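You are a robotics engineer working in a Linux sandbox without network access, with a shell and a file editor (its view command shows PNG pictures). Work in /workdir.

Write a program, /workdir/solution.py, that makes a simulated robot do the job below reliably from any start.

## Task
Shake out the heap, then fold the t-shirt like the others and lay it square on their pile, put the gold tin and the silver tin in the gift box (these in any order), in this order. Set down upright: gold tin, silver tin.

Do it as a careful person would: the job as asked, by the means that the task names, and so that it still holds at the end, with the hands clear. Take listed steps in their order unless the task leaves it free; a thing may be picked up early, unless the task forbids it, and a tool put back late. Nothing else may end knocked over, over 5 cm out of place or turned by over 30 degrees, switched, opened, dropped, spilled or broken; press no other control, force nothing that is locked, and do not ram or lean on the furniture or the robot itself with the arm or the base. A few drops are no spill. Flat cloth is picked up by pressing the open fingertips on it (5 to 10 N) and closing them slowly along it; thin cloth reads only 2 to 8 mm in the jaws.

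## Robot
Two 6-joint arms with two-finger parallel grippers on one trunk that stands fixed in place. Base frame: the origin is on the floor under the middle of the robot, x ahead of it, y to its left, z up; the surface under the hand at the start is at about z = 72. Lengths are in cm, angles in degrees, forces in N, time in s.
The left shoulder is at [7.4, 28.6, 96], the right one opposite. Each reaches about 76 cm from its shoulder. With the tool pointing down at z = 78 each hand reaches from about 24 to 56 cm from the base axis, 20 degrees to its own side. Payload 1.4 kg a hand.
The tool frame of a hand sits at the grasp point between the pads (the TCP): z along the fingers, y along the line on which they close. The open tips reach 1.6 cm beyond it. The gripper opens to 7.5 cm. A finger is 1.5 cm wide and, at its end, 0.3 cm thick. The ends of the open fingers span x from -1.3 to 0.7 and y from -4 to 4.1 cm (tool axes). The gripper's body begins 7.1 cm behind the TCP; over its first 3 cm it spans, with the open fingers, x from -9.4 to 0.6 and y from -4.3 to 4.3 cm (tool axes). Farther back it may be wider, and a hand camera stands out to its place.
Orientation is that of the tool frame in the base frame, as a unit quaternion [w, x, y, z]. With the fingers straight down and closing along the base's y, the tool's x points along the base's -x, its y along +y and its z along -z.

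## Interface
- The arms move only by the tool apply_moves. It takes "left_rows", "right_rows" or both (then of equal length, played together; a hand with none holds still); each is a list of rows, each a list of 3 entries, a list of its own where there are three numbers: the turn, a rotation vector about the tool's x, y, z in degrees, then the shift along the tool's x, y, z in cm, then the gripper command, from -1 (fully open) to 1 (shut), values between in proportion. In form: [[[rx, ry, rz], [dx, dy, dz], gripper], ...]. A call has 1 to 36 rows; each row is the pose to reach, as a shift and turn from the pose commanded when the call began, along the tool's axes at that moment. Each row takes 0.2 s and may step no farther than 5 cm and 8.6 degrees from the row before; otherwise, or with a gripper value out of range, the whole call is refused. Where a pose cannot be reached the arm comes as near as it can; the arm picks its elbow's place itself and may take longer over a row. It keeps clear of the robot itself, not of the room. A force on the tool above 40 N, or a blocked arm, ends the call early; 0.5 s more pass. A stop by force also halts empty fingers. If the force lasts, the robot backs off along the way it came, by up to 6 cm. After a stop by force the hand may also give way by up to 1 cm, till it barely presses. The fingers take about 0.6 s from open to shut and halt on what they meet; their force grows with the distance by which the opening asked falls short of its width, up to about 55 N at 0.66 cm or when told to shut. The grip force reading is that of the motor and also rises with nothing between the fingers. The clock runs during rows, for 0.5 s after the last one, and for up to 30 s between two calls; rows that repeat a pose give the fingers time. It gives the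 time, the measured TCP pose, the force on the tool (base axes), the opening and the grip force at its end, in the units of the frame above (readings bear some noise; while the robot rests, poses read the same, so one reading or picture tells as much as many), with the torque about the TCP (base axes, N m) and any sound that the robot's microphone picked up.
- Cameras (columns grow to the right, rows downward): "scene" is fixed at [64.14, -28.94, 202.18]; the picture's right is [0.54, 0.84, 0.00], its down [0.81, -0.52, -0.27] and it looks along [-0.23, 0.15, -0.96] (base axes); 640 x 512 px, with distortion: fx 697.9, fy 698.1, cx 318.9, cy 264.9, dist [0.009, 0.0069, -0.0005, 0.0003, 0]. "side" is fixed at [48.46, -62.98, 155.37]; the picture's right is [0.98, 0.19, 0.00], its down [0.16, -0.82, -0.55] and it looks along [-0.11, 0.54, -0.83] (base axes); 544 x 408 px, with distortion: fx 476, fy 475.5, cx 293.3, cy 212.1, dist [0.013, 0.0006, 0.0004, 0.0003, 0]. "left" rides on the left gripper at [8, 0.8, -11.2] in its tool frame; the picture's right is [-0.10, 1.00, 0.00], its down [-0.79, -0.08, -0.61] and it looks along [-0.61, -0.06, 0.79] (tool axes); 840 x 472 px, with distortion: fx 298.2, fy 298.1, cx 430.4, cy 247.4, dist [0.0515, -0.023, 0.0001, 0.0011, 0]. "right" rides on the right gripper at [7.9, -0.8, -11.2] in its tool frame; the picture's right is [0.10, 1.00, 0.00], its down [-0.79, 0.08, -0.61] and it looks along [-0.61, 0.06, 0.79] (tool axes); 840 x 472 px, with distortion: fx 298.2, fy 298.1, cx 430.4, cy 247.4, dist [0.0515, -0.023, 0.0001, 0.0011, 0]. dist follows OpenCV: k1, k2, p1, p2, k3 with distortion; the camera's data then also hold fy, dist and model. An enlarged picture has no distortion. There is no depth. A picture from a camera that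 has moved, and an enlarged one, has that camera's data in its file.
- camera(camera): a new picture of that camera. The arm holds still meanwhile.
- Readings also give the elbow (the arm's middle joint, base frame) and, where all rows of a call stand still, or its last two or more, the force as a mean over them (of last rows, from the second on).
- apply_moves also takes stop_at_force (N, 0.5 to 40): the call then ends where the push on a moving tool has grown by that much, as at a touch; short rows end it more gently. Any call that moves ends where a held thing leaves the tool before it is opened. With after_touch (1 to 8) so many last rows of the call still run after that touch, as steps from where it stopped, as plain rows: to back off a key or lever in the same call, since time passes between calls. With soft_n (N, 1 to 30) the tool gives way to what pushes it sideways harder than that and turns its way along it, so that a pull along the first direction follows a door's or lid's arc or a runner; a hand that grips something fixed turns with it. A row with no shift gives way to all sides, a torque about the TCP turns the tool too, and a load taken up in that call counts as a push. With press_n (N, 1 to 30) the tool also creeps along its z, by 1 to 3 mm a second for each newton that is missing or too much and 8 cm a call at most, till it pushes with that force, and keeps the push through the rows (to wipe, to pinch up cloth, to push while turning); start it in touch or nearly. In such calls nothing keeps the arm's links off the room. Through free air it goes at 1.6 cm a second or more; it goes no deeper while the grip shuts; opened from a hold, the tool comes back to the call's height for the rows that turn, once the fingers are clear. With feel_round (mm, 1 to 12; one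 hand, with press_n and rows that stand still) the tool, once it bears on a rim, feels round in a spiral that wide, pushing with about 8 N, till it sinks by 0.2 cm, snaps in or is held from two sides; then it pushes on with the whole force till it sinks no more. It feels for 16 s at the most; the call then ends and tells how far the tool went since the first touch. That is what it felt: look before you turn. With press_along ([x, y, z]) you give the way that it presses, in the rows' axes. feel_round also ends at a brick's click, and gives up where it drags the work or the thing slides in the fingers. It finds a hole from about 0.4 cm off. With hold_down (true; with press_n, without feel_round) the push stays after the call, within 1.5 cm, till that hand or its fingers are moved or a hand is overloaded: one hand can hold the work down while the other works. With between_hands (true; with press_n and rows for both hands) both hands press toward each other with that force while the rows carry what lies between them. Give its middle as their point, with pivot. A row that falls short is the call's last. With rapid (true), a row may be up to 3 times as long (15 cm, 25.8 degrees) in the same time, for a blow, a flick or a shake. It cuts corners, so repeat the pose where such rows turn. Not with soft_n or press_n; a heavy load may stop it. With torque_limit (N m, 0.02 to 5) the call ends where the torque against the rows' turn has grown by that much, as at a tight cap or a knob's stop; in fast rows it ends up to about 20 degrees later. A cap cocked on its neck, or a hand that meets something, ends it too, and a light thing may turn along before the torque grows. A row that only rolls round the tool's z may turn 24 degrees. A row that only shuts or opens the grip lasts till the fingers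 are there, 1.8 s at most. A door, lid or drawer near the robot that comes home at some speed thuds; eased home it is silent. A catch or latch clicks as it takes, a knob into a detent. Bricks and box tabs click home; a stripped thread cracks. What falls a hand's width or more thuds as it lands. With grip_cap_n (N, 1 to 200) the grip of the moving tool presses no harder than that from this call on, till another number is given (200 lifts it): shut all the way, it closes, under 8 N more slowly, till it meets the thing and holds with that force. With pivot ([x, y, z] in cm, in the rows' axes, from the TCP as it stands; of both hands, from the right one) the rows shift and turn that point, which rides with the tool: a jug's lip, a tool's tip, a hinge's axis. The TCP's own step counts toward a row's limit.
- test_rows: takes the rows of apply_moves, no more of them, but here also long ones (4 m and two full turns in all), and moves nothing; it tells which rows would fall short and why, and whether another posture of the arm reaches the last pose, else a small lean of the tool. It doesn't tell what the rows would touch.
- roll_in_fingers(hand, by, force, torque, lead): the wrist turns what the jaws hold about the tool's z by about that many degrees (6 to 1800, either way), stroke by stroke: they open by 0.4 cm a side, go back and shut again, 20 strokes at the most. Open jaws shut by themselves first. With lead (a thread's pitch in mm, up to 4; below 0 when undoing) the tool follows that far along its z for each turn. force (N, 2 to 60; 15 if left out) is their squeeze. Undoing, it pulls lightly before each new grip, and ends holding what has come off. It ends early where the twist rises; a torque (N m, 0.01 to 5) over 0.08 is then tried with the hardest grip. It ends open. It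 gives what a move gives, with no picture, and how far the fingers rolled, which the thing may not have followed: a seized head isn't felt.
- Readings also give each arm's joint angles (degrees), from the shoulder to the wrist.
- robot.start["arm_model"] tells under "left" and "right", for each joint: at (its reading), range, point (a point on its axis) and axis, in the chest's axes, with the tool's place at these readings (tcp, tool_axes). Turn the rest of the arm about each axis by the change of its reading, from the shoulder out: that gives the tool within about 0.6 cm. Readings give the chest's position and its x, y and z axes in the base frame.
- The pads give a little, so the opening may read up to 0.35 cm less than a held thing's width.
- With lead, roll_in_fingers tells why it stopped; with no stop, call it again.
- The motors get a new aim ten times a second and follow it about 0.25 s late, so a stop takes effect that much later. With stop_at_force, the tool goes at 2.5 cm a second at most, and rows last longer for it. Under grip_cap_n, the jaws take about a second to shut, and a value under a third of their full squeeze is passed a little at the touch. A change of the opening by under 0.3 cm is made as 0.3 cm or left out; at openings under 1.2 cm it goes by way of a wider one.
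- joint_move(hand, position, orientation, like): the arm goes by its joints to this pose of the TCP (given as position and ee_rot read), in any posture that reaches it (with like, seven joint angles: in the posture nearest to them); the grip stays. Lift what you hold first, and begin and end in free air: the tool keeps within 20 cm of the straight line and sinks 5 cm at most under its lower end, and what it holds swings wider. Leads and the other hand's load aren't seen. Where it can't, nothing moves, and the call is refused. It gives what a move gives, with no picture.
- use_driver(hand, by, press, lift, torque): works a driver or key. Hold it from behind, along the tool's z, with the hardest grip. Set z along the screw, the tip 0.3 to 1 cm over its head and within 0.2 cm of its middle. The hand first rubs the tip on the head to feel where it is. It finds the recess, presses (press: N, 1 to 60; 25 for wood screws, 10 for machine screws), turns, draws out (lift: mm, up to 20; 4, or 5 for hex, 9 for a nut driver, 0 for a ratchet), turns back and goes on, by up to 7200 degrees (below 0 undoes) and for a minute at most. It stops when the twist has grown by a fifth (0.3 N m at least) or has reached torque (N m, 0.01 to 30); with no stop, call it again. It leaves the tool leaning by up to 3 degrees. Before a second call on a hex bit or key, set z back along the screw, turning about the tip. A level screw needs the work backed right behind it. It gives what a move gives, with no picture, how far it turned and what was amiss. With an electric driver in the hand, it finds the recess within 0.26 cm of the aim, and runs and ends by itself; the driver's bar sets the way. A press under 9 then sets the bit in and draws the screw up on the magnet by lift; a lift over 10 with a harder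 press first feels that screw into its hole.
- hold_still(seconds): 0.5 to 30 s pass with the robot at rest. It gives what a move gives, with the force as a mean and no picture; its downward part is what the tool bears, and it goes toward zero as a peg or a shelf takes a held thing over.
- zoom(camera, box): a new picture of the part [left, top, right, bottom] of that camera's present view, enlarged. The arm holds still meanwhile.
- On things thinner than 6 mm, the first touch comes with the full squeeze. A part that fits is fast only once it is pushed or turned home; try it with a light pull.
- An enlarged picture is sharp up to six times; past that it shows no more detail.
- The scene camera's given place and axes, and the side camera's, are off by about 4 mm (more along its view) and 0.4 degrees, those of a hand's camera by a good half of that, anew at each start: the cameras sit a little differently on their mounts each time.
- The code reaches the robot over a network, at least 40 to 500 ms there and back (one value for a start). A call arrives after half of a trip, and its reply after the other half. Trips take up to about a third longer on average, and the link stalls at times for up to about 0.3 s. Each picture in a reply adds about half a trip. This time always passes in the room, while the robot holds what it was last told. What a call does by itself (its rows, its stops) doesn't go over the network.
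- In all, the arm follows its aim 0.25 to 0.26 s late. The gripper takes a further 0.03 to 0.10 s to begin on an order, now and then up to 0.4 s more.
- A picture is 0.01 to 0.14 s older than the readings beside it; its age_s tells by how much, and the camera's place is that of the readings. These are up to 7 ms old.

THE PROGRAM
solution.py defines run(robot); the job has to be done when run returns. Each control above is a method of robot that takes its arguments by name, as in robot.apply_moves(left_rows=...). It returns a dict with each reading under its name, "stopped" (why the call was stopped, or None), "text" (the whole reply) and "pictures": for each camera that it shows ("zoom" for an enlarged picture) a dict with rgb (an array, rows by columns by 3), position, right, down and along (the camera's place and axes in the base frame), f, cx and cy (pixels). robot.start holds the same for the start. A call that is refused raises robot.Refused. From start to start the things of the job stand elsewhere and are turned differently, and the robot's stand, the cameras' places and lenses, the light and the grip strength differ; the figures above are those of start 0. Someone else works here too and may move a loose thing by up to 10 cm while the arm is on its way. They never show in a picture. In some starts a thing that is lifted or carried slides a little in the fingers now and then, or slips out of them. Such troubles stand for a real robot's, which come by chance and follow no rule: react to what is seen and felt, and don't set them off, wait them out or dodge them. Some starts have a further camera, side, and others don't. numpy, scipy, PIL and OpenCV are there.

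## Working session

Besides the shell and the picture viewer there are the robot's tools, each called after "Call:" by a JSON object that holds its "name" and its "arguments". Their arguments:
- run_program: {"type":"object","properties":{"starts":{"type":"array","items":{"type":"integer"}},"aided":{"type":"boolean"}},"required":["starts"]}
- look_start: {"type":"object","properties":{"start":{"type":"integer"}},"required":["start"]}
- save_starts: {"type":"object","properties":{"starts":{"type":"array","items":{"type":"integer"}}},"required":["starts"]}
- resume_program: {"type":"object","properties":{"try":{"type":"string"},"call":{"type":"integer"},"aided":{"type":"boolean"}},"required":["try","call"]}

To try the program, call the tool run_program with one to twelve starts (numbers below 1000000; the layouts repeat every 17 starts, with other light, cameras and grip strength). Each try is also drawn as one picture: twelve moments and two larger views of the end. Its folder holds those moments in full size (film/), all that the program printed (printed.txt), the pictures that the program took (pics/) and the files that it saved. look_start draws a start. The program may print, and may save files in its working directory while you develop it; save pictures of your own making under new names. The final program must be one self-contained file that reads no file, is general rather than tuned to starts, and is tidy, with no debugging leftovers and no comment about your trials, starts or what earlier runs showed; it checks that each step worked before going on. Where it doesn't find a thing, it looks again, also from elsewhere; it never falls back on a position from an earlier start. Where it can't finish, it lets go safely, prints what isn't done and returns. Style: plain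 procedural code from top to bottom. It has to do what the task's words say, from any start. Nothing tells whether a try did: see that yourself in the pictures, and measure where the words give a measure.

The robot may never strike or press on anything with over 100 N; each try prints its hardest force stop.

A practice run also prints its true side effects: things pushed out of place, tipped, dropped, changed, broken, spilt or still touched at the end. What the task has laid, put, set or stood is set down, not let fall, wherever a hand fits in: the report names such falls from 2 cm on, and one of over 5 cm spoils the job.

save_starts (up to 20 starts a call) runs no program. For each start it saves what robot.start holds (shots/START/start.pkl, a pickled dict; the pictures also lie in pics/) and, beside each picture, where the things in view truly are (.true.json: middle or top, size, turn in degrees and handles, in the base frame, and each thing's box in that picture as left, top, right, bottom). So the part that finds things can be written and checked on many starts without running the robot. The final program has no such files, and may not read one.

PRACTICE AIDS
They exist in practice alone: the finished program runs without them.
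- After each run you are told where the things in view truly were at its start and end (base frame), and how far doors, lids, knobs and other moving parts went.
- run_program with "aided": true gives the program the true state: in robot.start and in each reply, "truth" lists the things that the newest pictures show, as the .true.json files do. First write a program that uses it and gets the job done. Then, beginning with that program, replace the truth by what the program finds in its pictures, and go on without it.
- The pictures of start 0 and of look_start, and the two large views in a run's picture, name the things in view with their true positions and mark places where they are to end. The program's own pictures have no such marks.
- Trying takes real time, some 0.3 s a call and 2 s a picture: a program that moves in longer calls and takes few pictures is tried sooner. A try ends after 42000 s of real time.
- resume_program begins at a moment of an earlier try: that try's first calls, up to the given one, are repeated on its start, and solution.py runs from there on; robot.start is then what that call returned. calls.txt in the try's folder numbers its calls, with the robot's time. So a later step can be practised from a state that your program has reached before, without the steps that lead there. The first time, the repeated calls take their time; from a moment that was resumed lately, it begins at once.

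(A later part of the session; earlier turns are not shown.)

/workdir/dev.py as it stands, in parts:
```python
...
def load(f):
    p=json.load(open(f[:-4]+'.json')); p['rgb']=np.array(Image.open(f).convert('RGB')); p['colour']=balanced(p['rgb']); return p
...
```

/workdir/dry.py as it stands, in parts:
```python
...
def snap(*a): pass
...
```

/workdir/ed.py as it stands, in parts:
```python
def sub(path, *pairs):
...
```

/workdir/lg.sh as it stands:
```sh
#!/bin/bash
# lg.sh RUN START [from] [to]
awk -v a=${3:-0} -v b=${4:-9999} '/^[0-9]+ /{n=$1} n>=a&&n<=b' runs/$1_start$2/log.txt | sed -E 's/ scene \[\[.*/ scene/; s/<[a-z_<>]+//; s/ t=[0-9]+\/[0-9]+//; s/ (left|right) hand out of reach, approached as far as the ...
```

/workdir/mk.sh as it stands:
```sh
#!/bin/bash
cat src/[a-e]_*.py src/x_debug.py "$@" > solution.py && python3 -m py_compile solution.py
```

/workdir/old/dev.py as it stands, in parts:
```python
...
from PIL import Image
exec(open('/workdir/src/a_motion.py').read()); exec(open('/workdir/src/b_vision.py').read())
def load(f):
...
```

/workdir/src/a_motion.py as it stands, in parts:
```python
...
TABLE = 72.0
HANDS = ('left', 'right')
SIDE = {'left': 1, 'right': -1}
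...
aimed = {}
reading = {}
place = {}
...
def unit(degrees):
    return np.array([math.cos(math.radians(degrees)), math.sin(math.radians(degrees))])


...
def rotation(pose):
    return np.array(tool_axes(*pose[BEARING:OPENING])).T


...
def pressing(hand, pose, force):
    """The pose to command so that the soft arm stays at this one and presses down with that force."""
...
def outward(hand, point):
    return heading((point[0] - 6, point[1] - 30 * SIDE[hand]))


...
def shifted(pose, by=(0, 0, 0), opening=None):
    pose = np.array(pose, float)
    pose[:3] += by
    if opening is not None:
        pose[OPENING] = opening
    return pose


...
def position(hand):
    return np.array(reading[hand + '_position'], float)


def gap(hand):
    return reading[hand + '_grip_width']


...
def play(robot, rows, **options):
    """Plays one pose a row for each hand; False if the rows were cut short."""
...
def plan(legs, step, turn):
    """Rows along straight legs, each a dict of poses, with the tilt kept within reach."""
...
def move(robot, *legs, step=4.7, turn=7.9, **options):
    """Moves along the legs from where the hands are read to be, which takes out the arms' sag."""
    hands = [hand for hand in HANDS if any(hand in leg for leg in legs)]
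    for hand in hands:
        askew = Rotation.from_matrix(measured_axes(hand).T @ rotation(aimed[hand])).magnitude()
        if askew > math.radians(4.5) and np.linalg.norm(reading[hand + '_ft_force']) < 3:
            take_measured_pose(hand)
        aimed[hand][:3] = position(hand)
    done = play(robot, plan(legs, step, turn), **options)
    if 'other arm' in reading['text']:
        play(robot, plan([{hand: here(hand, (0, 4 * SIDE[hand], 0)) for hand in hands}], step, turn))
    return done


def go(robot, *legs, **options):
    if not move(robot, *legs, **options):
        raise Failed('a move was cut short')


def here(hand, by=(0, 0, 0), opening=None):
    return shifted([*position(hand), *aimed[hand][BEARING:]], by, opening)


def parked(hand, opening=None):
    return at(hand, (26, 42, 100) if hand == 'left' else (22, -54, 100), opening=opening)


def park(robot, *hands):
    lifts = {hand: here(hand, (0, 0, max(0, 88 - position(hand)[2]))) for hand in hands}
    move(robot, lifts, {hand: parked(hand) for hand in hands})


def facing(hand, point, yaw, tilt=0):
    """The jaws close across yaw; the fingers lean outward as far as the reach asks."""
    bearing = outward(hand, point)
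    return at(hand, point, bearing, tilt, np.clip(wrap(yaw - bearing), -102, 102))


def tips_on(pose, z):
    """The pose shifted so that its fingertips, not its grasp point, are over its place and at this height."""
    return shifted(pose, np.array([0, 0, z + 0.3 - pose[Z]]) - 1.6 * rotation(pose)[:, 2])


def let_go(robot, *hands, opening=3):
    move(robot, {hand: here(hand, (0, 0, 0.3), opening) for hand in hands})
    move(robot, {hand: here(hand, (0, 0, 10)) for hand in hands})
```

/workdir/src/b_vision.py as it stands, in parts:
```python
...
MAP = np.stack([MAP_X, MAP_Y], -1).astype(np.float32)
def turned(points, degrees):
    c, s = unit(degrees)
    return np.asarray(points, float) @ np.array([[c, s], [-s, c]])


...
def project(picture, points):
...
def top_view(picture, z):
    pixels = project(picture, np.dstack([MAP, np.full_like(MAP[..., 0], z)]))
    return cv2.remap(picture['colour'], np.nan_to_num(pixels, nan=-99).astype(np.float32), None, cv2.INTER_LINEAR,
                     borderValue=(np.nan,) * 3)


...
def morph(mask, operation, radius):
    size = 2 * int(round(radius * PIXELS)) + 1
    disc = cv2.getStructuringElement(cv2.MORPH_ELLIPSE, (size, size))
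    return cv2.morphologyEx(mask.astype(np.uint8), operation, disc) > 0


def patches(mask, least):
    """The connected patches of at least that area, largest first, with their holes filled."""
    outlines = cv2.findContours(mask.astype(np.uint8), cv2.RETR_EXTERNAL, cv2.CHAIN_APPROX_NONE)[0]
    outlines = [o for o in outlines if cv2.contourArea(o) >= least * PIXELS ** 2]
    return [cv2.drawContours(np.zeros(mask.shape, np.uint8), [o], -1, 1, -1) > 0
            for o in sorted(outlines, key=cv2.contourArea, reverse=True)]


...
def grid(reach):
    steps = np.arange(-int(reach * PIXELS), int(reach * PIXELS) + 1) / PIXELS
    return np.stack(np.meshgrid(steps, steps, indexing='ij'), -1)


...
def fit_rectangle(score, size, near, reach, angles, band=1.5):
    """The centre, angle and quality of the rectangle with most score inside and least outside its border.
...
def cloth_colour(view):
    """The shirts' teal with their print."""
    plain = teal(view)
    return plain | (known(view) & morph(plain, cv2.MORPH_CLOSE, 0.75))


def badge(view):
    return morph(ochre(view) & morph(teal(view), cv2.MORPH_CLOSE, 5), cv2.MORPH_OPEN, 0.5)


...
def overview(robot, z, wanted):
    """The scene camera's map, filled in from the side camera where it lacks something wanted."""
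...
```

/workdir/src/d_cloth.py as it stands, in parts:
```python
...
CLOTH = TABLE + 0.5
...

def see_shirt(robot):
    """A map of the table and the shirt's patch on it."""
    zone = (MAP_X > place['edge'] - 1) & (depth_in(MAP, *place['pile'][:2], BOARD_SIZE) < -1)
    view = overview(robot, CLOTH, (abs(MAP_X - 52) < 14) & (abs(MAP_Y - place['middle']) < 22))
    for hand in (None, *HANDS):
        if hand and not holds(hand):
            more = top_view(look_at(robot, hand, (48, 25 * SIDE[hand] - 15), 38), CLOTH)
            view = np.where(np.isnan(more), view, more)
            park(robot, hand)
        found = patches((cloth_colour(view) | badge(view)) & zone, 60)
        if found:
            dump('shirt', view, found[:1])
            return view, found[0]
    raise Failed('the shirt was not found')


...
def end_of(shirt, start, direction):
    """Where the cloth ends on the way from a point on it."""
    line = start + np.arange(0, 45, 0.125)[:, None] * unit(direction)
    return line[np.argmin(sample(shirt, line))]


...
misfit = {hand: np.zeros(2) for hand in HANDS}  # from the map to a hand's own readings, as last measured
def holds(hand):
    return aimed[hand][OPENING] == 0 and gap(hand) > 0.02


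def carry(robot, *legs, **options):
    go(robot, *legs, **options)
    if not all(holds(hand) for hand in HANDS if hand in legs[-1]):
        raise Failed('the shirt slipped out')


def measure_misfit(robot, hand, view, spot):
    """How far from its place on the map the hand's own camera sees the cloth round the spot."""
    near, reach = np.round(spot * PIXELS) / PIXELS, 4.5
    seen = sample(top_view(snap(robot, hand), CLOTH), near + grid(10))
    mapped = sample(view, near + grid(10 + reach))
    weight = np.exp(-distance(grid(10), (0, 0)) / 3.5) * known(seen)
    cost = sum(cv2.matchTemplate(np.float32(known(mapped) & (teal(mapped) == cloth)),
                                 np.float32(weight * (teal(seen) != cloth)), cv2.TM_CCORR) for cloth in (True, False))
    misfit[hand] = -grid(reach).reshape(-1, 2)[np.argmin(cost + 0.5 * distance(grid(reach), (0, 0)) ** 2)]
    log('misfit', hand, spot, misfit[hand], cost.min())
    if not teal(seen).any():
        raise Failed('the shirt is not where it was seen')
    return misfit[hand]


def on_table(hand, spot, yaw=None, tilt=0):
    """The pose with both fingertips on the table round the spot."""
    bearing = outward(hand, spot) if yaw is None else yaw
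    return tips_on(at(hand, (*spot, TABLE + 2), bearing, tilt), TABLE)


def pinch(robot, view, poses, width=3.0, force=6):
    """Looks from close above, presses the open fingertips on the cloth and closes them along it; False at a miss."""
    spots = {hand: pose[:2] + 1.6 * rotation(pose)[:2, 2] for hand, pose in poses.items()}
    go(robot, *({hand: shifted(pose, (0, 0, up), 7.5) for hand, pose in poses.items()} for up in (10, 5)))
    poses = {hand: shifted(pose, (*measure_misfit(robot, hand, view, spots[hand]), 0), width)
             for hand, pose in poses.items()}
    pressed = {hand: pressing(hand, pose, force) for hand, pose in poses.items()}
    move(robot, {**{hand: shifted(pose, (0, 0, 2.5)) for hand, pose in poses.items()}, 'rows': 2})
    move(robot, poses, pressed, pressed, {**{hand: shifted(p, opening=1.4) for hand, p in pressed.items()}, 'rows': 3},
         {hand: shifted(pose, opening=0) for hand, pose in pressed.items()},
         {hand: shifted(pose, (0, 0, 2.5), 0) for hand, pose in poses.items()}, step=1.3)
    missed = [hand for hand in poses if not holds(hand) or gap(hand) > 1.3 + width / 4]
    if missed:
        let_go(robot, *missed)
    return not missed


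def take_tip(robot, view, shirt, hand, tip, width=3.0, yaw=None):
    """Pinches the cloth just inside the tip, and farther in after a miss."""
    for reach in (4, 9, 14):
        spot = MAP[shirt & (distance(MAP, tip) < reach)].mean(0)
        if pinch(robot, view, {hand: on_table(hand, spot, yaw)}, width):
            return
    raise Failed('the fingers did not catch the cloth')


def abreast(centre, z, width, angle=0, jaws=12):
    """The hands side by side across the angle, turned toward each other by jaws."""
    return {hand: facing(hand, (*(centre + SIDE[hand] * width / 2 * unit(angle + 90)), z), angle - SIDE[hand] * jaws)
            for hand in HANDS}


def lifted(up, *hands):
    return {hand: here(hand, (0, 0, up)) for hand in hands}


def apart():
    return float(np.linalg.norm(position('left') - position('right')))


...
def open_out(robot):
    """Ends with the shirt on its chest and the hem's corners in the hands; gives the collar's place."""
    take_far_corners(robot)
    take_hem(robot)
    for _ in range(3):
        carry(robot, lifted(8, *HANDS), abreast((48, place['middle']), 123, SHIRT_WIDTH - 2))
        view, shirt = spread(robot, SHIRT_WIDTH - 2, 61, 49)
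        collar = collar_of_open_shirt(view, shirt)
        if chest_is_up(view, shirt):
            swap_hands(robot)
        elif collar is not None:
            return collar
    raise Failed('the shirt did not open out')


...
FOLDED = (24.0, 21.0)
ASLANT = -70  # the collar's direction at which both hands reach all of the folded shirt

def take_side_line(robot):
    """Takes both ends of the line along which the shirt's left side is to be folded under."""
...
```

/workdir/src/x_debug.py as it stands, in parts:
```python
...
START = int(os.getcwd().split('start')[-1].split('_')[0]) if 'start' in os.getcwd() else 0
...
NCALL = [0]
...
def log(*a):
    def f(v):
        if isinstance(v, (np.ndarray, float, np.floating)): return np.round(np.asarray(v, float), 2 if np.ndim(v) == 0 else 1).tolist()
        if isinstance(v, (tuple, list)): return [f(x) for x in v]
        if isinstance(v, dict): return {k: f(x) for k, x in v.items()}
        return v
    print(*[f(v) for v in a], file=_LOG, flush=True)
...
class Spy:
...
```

View /workdir/tmp/m.png

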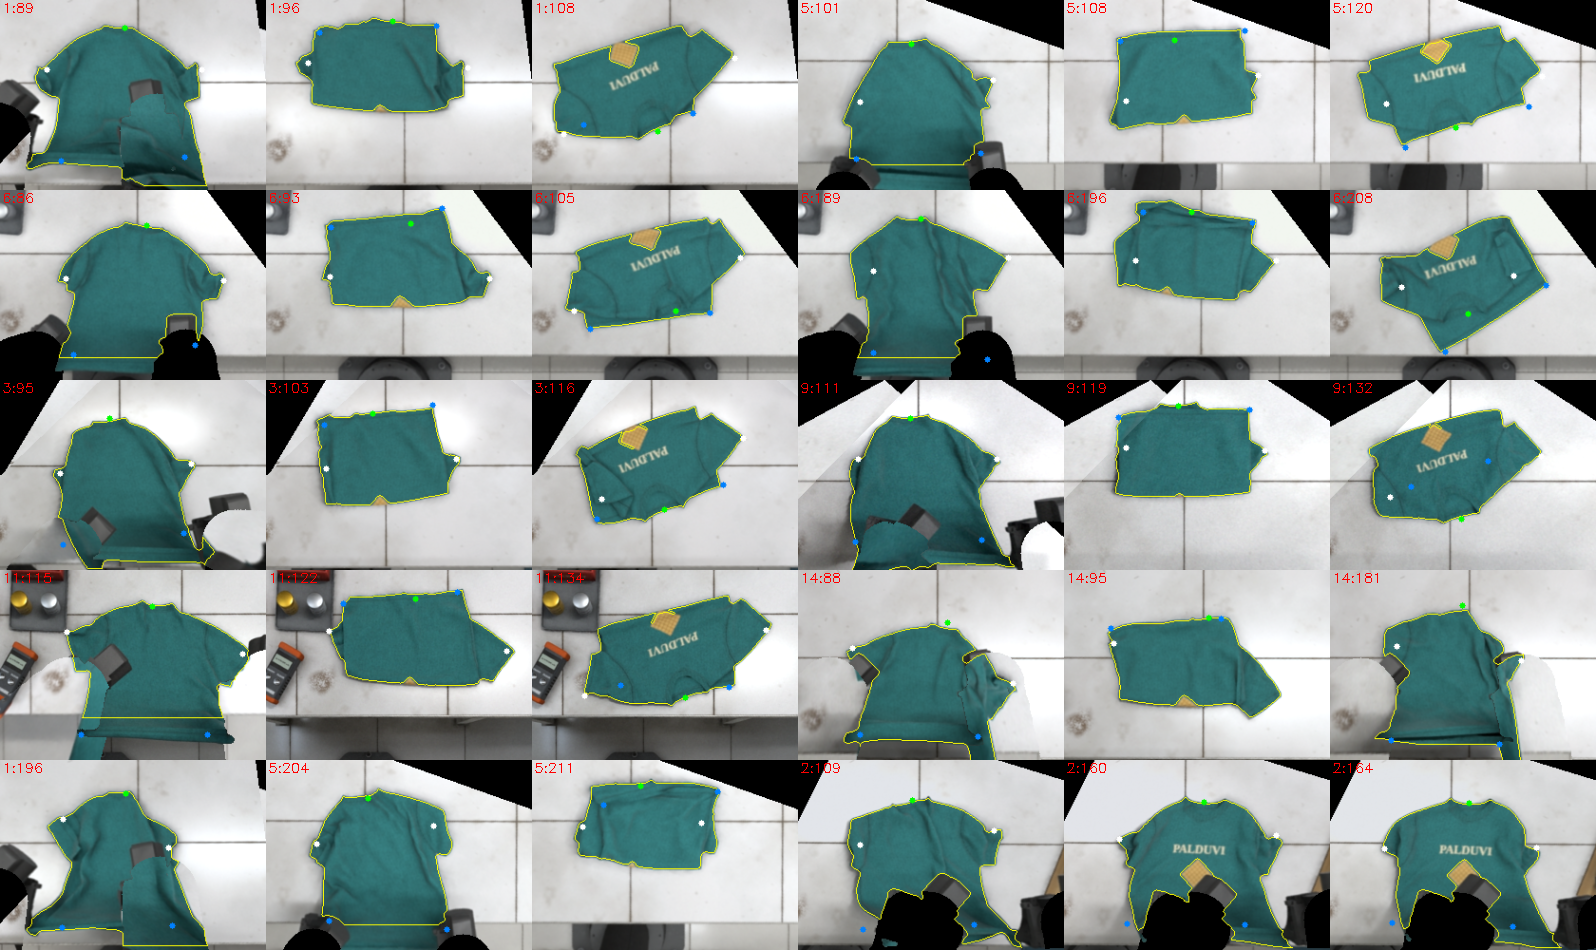

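```bash
cd /workdir
cat ed.py; python3 - <<'E'
from ed import sub
sub('src/a_motion.py',
("""    if 'other arm' in reading['text']:
        play(robot, plan([{hand: here(hand, (0, 4 * SIDE[hand], 0)) for hand in hands}], step, turn))
    return done
""","""    if 'other arm' in reading['text']:
        play(robot, plan([{hand: here(hand, (0, 4 * SIDE[hand], 0)) for hand in hands}], step, turn))
    elif not done and "robot's body" in reading['text']:
        play(robot, plan([{hand: here(hand, (4, 0, 0.5)) for hand in hands}], step, turn))
    return done
"""),
("""    lifts = {hand: here(hand, (0, 0, max(0, 88 - position(hand)[2]))) for hand in hands}
    move(robot, lifts, {hand: parked(hand) for hand in hands})
""","""    for _ in range(3):
        lifts = {hand: here(hand, (0, 0, max(0, 88 - position(hand)[2]))) for hand in hands}
        if move(robot, lifts, {hand: parked(hand) for hand in hands}):
            return
"""))
sub('src/d_cloth.py',
("found = patches((cloth_colour(view) | badge(view)) & zone, 60)","found = patches(morph(cloth_colour(view) | badge(view), cv2.MORPH_CLOSE, 0.5) & zone, 60)"),
(("def pinch(robot","def take_tip"),'''def pinch(robot, view, poses, width=3.0, force=6, pinned=(0, 0), level=CLOTH):
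    """Looks from close above, presses the open fingertips on the cloth and closes them along it; False at a miss.

    The finger that lies in the pinned direction stays where it is while the other one closes.
    """
    spots = {hand: pose[:2] + 1.6 * rotation(pose)[:2, 2] for hand, pose in poses.items()}
    go(robot, *({hand: shifted(pose, (0, 0, up), 7.5) for hand, pose in poses.items()} for up in (10, 5)))
    poses = {hand: shifted(pose, (*measure_misfit(robot, hand, view, spots[hand], level), 0), width)
             for hand, pose in poses.items()}

    def closed(opening, up=0):
        by = (*np.multiply(pinned, (width - opening) / 2), up)
        return {hand: pressing(hand, shifted(pose, by, opening), 0 if up else force) for hand, pose in poses.items()}

    move(robot, {**closed(width, 2 + level - TABLE), 'rows': 2})
    move(robot, poses, closed(width), closed(width), {**closed(1.4), 'rows': round(width)}, closed(0), closed(0, 2.5),
         step=1.3)
    missed = [hand for hand in poses if not holds(hand) or gap(hand) > 1.3 + width / 4]
    if missed:
        let_go(robot, *missed)
    return not missed


'''),
("def measure_misfit(robot, hand, view, spot):","def measure_misfit(robot, hand, view, spot, level):"),
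("top_view(snap(robot, hand), CLOTH), near + grid(10))","top_view(snap(robot, hand), level), near + grid(10))"),
("def see_shirt(robot):","def see_shirt(robot, level=CLOTH):"),
("view = overview(robot, CLOTH, (abs","view = overview(robot, level, (abs"),
("25 * SIDE[hand] - 15), 38), CLOTH)","25 * SIDE[hand] - 15), 38), level)"),
("ASLANT = -70","ASLANT = -80"),
)
E
cat > src/t3.py <<'E'


def resume(robot, run, call):
    import pickle, glob
    robot = Spy(robot); reading.update(robot.start)
    f = max(x for x in glob.glob('/workdir/runs/%s_start%d/d_*.pkl' % (run, START)) if int(x.split('d_')[-1][:3]) <= call)
    d = pickle.load(open(f, 'rb')); place.update(d['place']); aimed.update(d['aimed'])
    reading.update(robot.hold_still(seconds=0.5))
    return robot


def zoom(robot, name, centre, z, cams=('scene', 'side'), reach=20):
    for cam in cams:
        p = CAMS.get(cam) or CAMS.setdefault(cam, snap(robot, cam))
        u, v = project(p, np.array([*centre, z])); h = p['f'] * reach / (np.array([*centre, z]) - p['position']).dot(p['along'])
        H, W = p['rgb'].shape[:2]
        r = robot.zoom(camera=cam, box=[max(0, int(u - h)), max(0, int(v - h)), min(W, int(u + h)), min(H, int(v + h))])['pictures']['zoom']
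        cv2.imwrite('z_%03d_%s_%s.png' % (NCALL[0], name, cam), r['rgb'][:, :, ::-1])
CAMS = {}


def fold_sides(robot, grips, centres, direction, level, name=''):
    def line(out, up, lying=0, taut=1.0):
        poses = {}
        for hand, (along, caught, yaw) in grips.items():
            offset = (along - FOLDED[0] / 2 - SIDE[hand] * taut / 2, out + caught * unit(lying)[1])
            spot, z = centres[hand] + turned(offset, direction), level + up - caught * unit(lying)[0]
            poses[hand] = tips_on(facing(hand, (*spot, z + 1), direction + yaw, 30 if hand == 'left' else 0), z)
        return poses

    half, width = FOLDED[1] / 2, FOLDED[1]
    carry(robot, line(half - 17, width + 20), {'rows': 2}, step=3.5)
    zoom(robot, name + 'hang', centres['left'] - (6, 0), level + 22, ('side',), 26)
    carry(robot, line(half - 17, width + 18), line(half, width + 1), step=2.5)
    carry(robot, line(half, width + 1))
    zoom(robot, name + 'turn', centres['left'] + (6, 0), level + 10, ('side',))
    carry(robot, line(half - 4, 13), line(-1, 7, 30), step=2.5)
    zoom(robot, name + 'mid', centres['left'], level + 4, ('side',))
    carry(robot, line(2 - half, 3, 70), line(-half, 1.5, 90, 0), step=2.5)
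    carry(robot, line(-half, 1.2, 90, 0))
    move(robot, {hand: here(hand, opening=2.5 + grips[hand][1] / 2) for hand in HANDS})
    move(robot, lifted(6, *HANDS), step=2)
    park(robot, *HANDS)
    zoom(robot, name + 'end', centres['left'], level + 2)


def take_packet(robot, depth=3.3):
    view, shirt = see_shirt(robot, TABLE + 1.5)
    centre, angle, _ = fit_rectangle(2.0 * shirt - 1, FOLDED, MAP[shirt].mean(0), 3, ASLANT + np.arange(-10, 11, 5))
    foot = end_of(shirt, centre + turned((0, -6), angle), angle + 180)
    grips = {'left': (2.0, depth, 0), 'right': (20.0, depth, 0)}
    log('packet', centre, angle, foot)
    for hand in ('right', 'left'):
        spot = end_of(shirt, foot + grips[hand][0] * unit(angle), angle - 90) + (depth - 3) * unit(angle + 90)
        pinch(robot, view, {hand: on_table(hand, spot, max(angle, outward(hand, spot) - 105), 36 if hand == 'left' else 0)},
              6, 6, unit(angle + 90), TABLE + 1.5)
    zoom(robot, 'taken', centre, TABLE + 2, ('side',))
    return grips


def run(robot):
    robot = resume(robot, '038', {11: 134, 1: 108}[START])
    try:
        grips = take_side_line(robot)
        centre = np.array([max(place['edge'] + 14, 43), place['middle'] + 13])
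        raised = abreast((46, centre[1] - 2), 100, apart(), -30, 0)
        carry(robot, lifted(8, *HANDS), {'left': raised['left'], 'right': facing('right', raised['right'][:3], 60, 22)}, step=3)
        fold_sides(robot, grips, dict.fromkeys(HANDS, centre), ASLANT, TABLE, 'a')
        grips = take_packet(robot)
        carry(robot, *({hand: facing(hand, position(hand) + by, ASLANT, 45 if hand == 'left' else 0) for hand in HANDS}
                       for by in ((1, 0, 7), (8, 0, 22), (3, 0, 36))), step=3)
        fold_sides(robot, grips, {hand: centre + misfit[hand] for hand in HANDS}, ASLANT, TABLE, 'b')
        see_shirt(robot, TABLE + 1.5)
    except (Failed, TimeoutError) as trouble:
        print('Not done:', trouble)
E
cat > zm.py <<'E'
"""zm.py RUNDIRGLOB cols size [filter] -> montage of zooms"""
import sys,glob,cv2,numpy as np,re
fs=sorted(glob.glob(f'runs/{sys.argv[1]}/z_*.png')); cols,S=int(sys.argv[2]),int(sys.argv[3])
if len(sys.argv)>4: fs=[f for f in fs if re.search(sys.argv[4],f)]
ims=[]
for f in fs:
    im=cv2.imread(f); k=S/max(im.shape[:2]); im=cv2.resize(im,None,fx=k,fy=k,interpolation=cv2.INTER_AREA)[:S,:S]
    im=(255*(im/255)**0.75).astype(np.uint8)
    im=cv2.copyMakeBorder(im,0,S-im.shape[0],0,S-im.shape[1],0); cv2.putText(im,f.split('start')[-1].replace('/z_',':')[:-4],(2,14),0,0.5,(0,0,255),1); ims.append(im)
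while len(ims)%cols: ims.append(ims[0]*0)
cv2.imwrite('tmp/m.png',np.vstack([np.hstack(ims[i:i+cols]) for i in range(0,len(ims),cols)])); print(len(fs))
E
./mk.sh src/t3.py; sed -n 130,140p runs/038_start11/calls.txt; sed -n 104,112p runs/038_start1/calls.txt
```

```text
def sub(path, *pairs):
    s=open(path).read()
    for a,b in pairs:
        if isinstance(a,tuple):
            i=s.index(a[0]); j=s.index(a[1],i) if a[1] else len(s); s=s[:i]+b+s[j:]
        else:
            assert s.count(a)==1,(path,a,s.count(a)); s=s.replace(a,b)
    open(path,'w').write(s)
130 264.3 s apply_moves
131 265.2 s apply_moves
132 266.4 s apply_moves
133 271.7 s apply_moves
134 271.9 s camera
135 276.2 s apply_moves
136 276.4 s camera
137 277.5 s apply_moves
138 292.0 s apply_moves
139 295.5 s apply_moves
140 295.6 s camera
104 210.7 s apply_moves
105 212.1 s apply_moves
106 213.4 s apply_moves
107 218.8 s apply_moves
108 219.0 s camera
109 220.4 s apply_moves
110 220.7 s camera
111 224.1 s apply_moves
112 224.3 s camera
```

```bash
cd /workdir && python3 - <<'E'
from ed import sub
sub('src/d_cloth.py',
(("    def closed(opening, up=0):","    missed = [hand"),'''    def jaws(opening, press, up=0):
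        by = (*np.multiply(pinned, (width - opening) / 2), up)
        return {hand: pressing(hand, shifted(pose, by, opening), press) for hand, pose in poses.items()}

    move(robot, {**jaws(width, 0, 2 + level - TABLE), 'rows': 2})
    move(robot, poses, jaws(width, force - 1), {**jaws(width, force - 0.5), 'rows': 2},
         {**jaws(0, force + 1), 'rows': round(3 + width)}, {**jaws(0, force - 1), 'rows': 3}, jaws(0, 0, 2.5), step=1.3)
'''))
E
./mk.sh src/t3.py; python3 -c "
import ast;ast.parse(open('/workdir/solution.py').read())"
```

```text
(no output)
```

Call:
{"name": "resume_program", "arguments": {"try": "038_start11", "call": 134, "aided": true}}

```text
start 11: the program ran to its end; ended at 365 s after 53 calls; force stops 0; side effects: none; picture: runs/039_start11/film.png
truly, at the start (base frame, cm): teal promo t-shirt middle [56.3, -47.1, 75.6], its own corners (two of the hem, then the upper outer ends) [[55.9, -54.5, 72.3], [54.2, -45.9, 74.0], [66.4, -45.6, 72.1], [48.6, -52.5, 72.1]], the middle of its top edge [61.1, -37.8, 72.3], 17% lying open; gold tin middle [42.8, -5.8, 75.3], turned -90.0 degrees; gift box top [56.3, -9.4, 72.8], turned -90.0 degrees; silver tin middle [42.8, -13.2, 75.3], turned -90.0 degrees; barcode reader clear key middle [41.6, 18.8, 76.3], slid to -0.0 (shut 0.0, open 0.2); barcode reader power key middle [43.0, 21.2, 76.3], slid to -0.0 (shut 0.0, open 0.2); barcode reader middle [44.0, 19.0, 74.2], turned -30.0 degrees; gift tray middle [50.3, -9.5, 72.5], turned -90.0 degrees; gift box middle [56.3, -9.4, 74.9], turned -90.0 degrees
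truly, at the end (base frame, cm): teal promo t-shirt middle [45.8, -2.9, 73.4], its own corners (two of the hem, then the upper outer ends) [[48.0, -17.1, 72.2], [47.6, -10.2, 73.2], [48.7, -8.5, 73.0], [36.4, -7.2, 72.3]], the middle of its top edge [50.7, -14.6, 73.5], 24% lying open; gold tin middle [61.7, 16.4, 75.3], turned -92.0 degrees; gift box top [75.1, 12.1, 72.8], turned -92.0 degrees; silver tin middle [61.4, 9.0, 75.3], turned -92.0 degrees; barcode reader power key middle [43.0, 21.2, 76.3], slid to -0.0 (shut 0.0, open 0.2); barcode reader clear key middle [41.6, 18.8, 76.3], slid to -0.0 (shut 0.0, open 0.2); barcode reader middle [44.0, 19.0, 74.2], turned -30.0 degrees
truly, parts that move: barcode reader clear key slides from 0 (shut) to 2 (open) mm: -0 at the start, -0 to -0 on the way, -0 at the end; barcode reader power key slides from 0 (shut) to 2 (open) mm: -0 at the start, -0 to -0 on the way, -0 at the end
```

Call:
{"name": "resume_program", "arguments": {"try": "038_start1", "call": 108, "aided": true}}

```text
start 1: the program ran to its end; ended at 318 s after 54 calls; force stops 0; side effects: none; picture: runs/040_start1/film.png
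truly, at the start (base frame, cm): teal promo t-shirt middle [45.2, -38.9, 75.5], its own corners (two of the hem, then the upper outer ends) [[39.1, -41.4, 72.1], [44.2, -36.6, 72.1], [56.0, -39.9, 72.1], [47.5, -42.8, 72.1]], the middle of its top edge [46.7, -41.1, 79.6], 17% lying open; gold tin middle [34.0, 5.5, 75.3], turned -102.0 degrees; gift box top [46.5, -1.0, 72.8], turned -102.0 degrees; silver tin middle [32.5, -1.8, 75.3], turned -102.0 degrees; gift tray middle [40.6, 0.3, 72.5], turned -102.0 degrees; gift box middle [46.5, -1.0, 74.9], turned -102.0 degrees; barcode reader clear key middle [31.6, 28.8, 76.3], slid to -0.0 (shut 0.0, open 0.2); barcode reader middle [34.0, 29.0, 74.2], turned -30.0 degrees; barcode reader power key middle [33.0, 31.2, 76.3], slid to -0.0 (shut 0.0, open 0.2)
truly, at the end (base frame, cm): teal promo t-shirt middle [41.6, 6.8, 73.7], its own corners (two of the hem, then the upper outer ends) [[33.1, 6.0, 73.6], [41.6, 9.2, 73.3], [45.5, -4.0, 73.4], [35.3, 7.0, 72.1]], the middle of its top edge [49.0, -8.0, 73.2], 26% lying open; gold tin middle [65.0, 35.8, 75.3], turned -94.0 degrees; gift box top [78.2, 31.1, 72.8], turned -94.0 degrees; silver tin middle [64.4, 28.4, 75.3], turned -94.0 degrees; barcode reader power key middle [33.0, 31.2, 76.3], slid to -0.0 (shut 0.0, open 0.2); barcode reader clear key middle [31.6, 28.8, 76.3], slid to -0.0 (shut 0.0, open 0.2); barcode reader middle [34.0, 29.0, 74.2], turned -30.0 degrees; folded teal t-shirt middle [45.2, -72.7, 77.8], turned -89.0 degrees; strawberry wafer pack middle [52.0, 43.5, 73.1], turned -86.0 degrees; folded teal t-shirt middle [45.9, -72.1, 75.7], turned -88.0 degrees; folded teal t-shirt middle [45.0, -72.9, 73.6], turned -91.0 degrees; t-shirt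 board middle [45.2, -72.8, 72.3], turned -89.0 degrees
truly, parts that move: barcode reader clear key slides from 0 (shut) to 2 (open) mm: -0 at the start, -0 to -0 on the way, -0 at the end; barcode reader power key slides from 0 (shut) to 2 (open) mm: -0 at the start, -0 to -0 on the way, -0 at the end
```

```bash
cd /workdir; ls -dt runs/* | head -3
```

```text
runs/040_start1
runs/039_start11
runs/038_start2
```

```bash
cd /workdir; W=200 ./lg.sh 039 11 | grep -v "zoom\|TEXT" ; tail -1 runs/039_start11/log.txt | cut -c1-80; grep -o "t=[0-9/]*" runs/039_start11/log.txt | sed -n '1p;$p'; python3 zm.py 039_start11 4 400
```

```text
1 resume hold_still
2 see_shirt scene
HALF [60.9, -12.5] 13.91 35.48 [23.12, 23.5, 22.37]
side line [58.8, -2.9] [39.7, -7.6] [58.1, -13.3]
3 pinch l 58.0,-1.8,78.3,-76,50,0 e0.9,0.4,1.9 2° F1,-1,1 w7.49
4 measure_misfit left
misfit left [58.3, -3.0] [-0.8, -2.2] 26.24
5 pinch l 57.2,-4.1,75.8,-76,50,0 e-0.0,-0.2,-0.2 1° F2,-1,-0 w5.04
6 pinch l 57.2,-4.1,75.8,-76,50,0 e-0.1,-0.5,-0.6 3° F-0,1,2 w0.44
7 pinch r 39.1,-7.7,78.8,14,22,0 e0.4,0.2,1.1 1° F1,-0,1 w7.49
8 measure_misfit right
misfit right [39.7, -7.6] [2.0, 1.2] 9.59
9 pinch r 41.1,-6.5,76.3,14,22,0 e-0.6,-0.4,-0.4 0° F-1,-1,0 w6.99
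10 pinch r 41.1,-6.5,76.3,14,22,0 e-0.1,-0.4,-1.2 1° F1,0,0 w0.73
11 carry l 50.1,1.0,100.0,-33,34,3 e-0.6,0.4,-1.7 1° F1,0,-0 w0.42 | r 41.9,-13.0,100.0,25,22,35 e0.3,0.8,0.1 1° F2,1,-0 w0.73
12 carry l 38.9,5.3,113.9,-37,36,47 e0.5,-0.8,0.3 1° F0,-1,-1 w0.42 | r 42.1,-13.4,111.5,25,28,75 e0.3,0.3,0.2 2° F0,1,-1 w0.73
15 carry l 55.6,8.0,95.0,-24,30,34 e-1.1,-0.2,1.2 2° F-3,-0,-2 w0.42 | r 58.8,-10.4,92.5,20,26,80 e-1.0,0.5,1.0 2° F-2,1,1 w0.73
16 carry l 55.6,8.0,95.0,-24,30,34 e0.1,-0.0,-0.0 2° F-1,-1,-1 w0.42 | r 58.8,-10.4,92.5,20,26,80 e-0.1,0.4,-0.1 2° F-2,2,-0 w0.73
18 carry l 44.7,6.2,80.1,-32,30,42 e1.3,-0.0,0.0 3° F2,-4,-2 w0.44 | r 49.8,-11.9,78.1,22,0,78 e1.2,0.4,0.6 4° F0,4,1 w0.73
20 carry l 35.8,4.2,75.2,-41,30,51 e0.8,-0.1,0.6 4° F2,-2,1 w0.42 | r 41.9,-12.8,75.4,26,0,74 e0.2,-0.1,-0.7 4° F0,2,2 w0.73
21 carry l 35.8,4.2,74.9,-41,30,51 e0.3,-0.3,0.7 5° F2,-2,2 w0.42 | r 41.9,-12.8,75.1,26,0,74 e-0.0,-0.1,-0.2 3° F1,3,1 w0.73
22 fold_sides l 36.2,3.9,75.5,-41,30,51 e-0.2,0.3,-0.4 4° F-1,1,8 w2.81 | r 41.9,-12.9,74.9,26,0,74 e-0.6,-0.9,-0.1 1° F-0,0,-1 w4.11
23 fold_sides l 35.9,4.2,81.2,-41,30,51 e-1.6,1.3,-1.9 0° F1,0,-1 w2.81 | r 41.3,-13.8,80.8,26,0,74 e-0.6,-0.5,-0.7 1° F-0,-1,-1 w4.11
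24 park l 26.0,42.0,100.0,31,6,0 e-0.4,-0.1,0.4 1° F0,-2,-1 w2.81 | r 22.0,-54.0,100.0,-56,8,0 e0.4,0.0,0.7 1° F0,0,0 w4.11
28 see_shirt scene
packet [45.5, -5.2] -77.5 [37.0, 5.2]
29 pinch r 38.4,-15.0,78.9,-78,0,0 e0.3,-0.1,0.7 1° F0,0,1 w7.49
30 measure_misfit right
misfit right [38.4, -15.0] [-0.5, 0.2] 34.81
31 pinch r 37.9,-14.8,77.4,-78,0,0 e0.0,-0.1,-0.0 1° F-0,0,0 w6.03
32 pinch r 40.8,-14.1,76.4,-78,0,0 e-0.8,0.0,-1.2 1° F1,-0,-2 w0.70
33 pinch l 32.9,3.2,78.6,-78,36,0 e0.8,-0.0,0.7 1° F1,1,1 w7.49
34 measure_misfit left
misfit left [33.1, 2.3] [-1.0, -1.0] 66.1
35 pinch l 31.9,2.2,77.1,-78,36,0 e-0.1,-0.1,-0.0 1° F0,0,1 w6.03
36 pinch l 34.9,2.8,76.1,-78,36,0 e-0.2,-0.2,-0.7 1° F-0,-0,0 w0.60
38 carry l 37.7,2.6,111.4,-41,45,-39 e-0.1,0.2,-0.8 1° F-0,-0,-2 w0.60 | r 43.0,-14.1,111.2,23,26,-102 e0.8,-0.0,-0.4 2° F1,-0,-0 w0.68
39 carry l 37.9,4.7,111.4,-38,32,-42 e-0.4,-0.4,1.1 1° F-0,-0,-2 w0.60 | r 41.7,-13.5,111.4,25,26,-102 e-0.1,0.0,0.6 1° F0,1,0 w0.68
41 carry l 54.5,7.5,92.4,-25,30,-55 e-0.4,0.3,0.2 1° F-3,1,-1 w0.60 | r 58.5,-10.5,92.5,20,22,-100 e-1.0,0.4,0.5 1° F-4,1,-1 w0.68
42 carry l 54.5,7.5,92.4,-25,30,-55 e0.3,-0.1,-0.0 1° F-2,0,-1 w0.60 | r 58.5,-10.5,92.5,20,22,-100 e0.3,0.0,0.2 1° F0,-0,-0 w0.68
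44 carry l 44.9,5.9,77.8,-32,30,-48 e0.7,-0.1,-0.7 1° F0,-1,-0 w0.60 | r 49.4,-12.0,78.0,23,0,-102 e0.3,-0.0,-0.6 1° F2,0,-1 w0.65
46 carry l 37.3,4.1,75.2,-40,30,-40 e0.4,0.1,0.4 2° F1,-1,0 w0.60 | r 41.5,-12.9,75.4,26,0,-102 e0.3,-0.1,0.1 1° F2,0,-0 w0.65
47 carry l 37.3,4.1,74.9,-40,30,-40 e0.2,-0.1,0.6 2° F1,1,2 w0.60 | r 41.5,-12.9,75.1,26,0,-102 e0.0,-0.0,0.1 1° F1,1,1 w0.65
48 fold_sides l 37.5,4.0,75.5,-40,30,-40 e-0.1,0.1,-0.1 2° F0,-0,0 w4.19 | r 41.6,-12.9,75.2,26,0,-102 e-0.2,-0.1,-0.0 1° F-1,-1,0 w4.16
49 fold_sides l 37.4,4.1,81.4,-40,30,-40 e-0.9,0.9,-1.4 1° F0,1,-1 w4.19 | r 41.3,-13.0,81.1,26,0,-102 e-0.4,-0.0,-0.4 1° F1,0,-0 w4.16
50 park l 26.0,42.0,100.0,31,6,0 e-0.1,-0.5,0.9 1° F-0,-1,0 w4.19 | r 22.0,-54.0,100.0,-56,8,0 e0.4,0.3,0.7 0° F0,1,-2 w4.16
53 see_shirt scene
53 see_shirt scene [[48, -17, 72], [48, -10, 73], [49, -8, 73], [36, -7, 72]] ne
t=278/5
t=364/667
11
```

View /workdir/tmp/m.png

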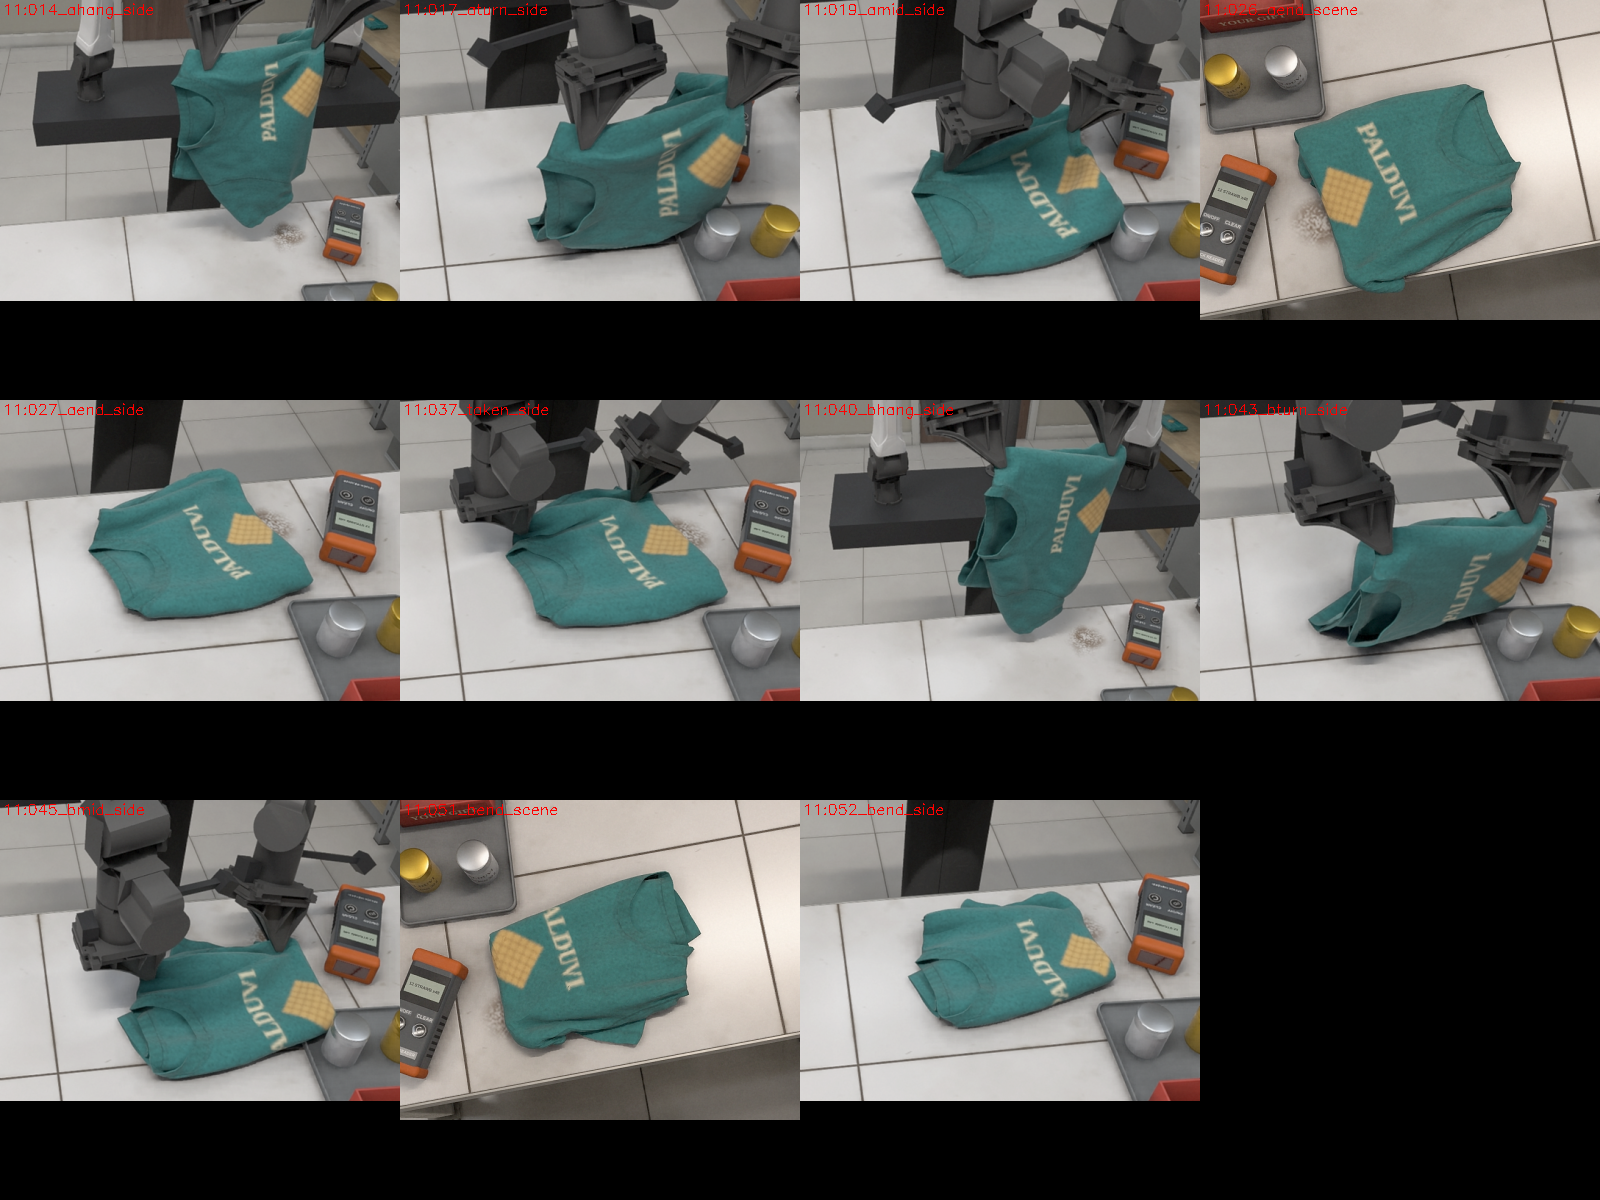

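```bash
cd /workdir && W=170 ./lg.sh 040 1 | grep  "pinch.*w0\|^[a-zA-Z]\|TEXT .*row"; python3 zm.py 040_start1 4 400; python3 -c "
import cv2,numpy as np; im=cv2.imread('tmp/m.png'); cv2.imwrite('tmp/m.png',np.vstack([im[i*400:i*400+320] for i in range(3)]))"; sed -i 's/im=cv2.copyMakeBorder(im,0,S-im.shape\[0\]/im=im[:S*4\/\/5]; im=cv2.copyMakeBorder(im,0,S*4\/\/5-im.shape[0]/' zm.py
```

```text
HALF [60.2, -0.7] 17.13 35.25 [22.5, 25.0, 22.62]
side line [57.7, 8.1] [38.4, 2.2] [57.7, -2.3]
misfit left [57.3, 8.0] [-0.5, -2.0] 22.05
6 pinch l 56.5,6.8,76.2,-73,30,0 e-0.4,-0.1,-0.6 2° F-2,0,-0 w0.49
misfit right [38.4, 2.2] [0.2, -3.2] 9.78
10 pinch r 38.1,-1.2,76.3,17,22,0 e-0.4,-0.4,-0.9 1° F-0,1,-1 w0.63
    TEXT  (row 1: the arm would meet the robot's body; short by 0.6 cm and 0.0 degrees)
    TEXT  (row 1: the arm would meet the robot's body; short by 0.9 cm and 0.0 degrees)
packet [41.5, 4.8] -80.5 [33.7, 14.7]
misfit right [33.4, -5.6] [-1.0, -0.2] 29.45
33 pinch r 35.4,-5.4,76.4,-63,0,0 e-0.9,-0.3,-1.0 1° F0,0,-1 w0.30
misfit left [30.9, 12.2] [-0.8, -1.2] 73.26
37 pinch l 33.0,12.4,76.1,-80,36,0 e-0.7,-0.0,-0.6 1° F1,-1,-0 w0.53
11
```

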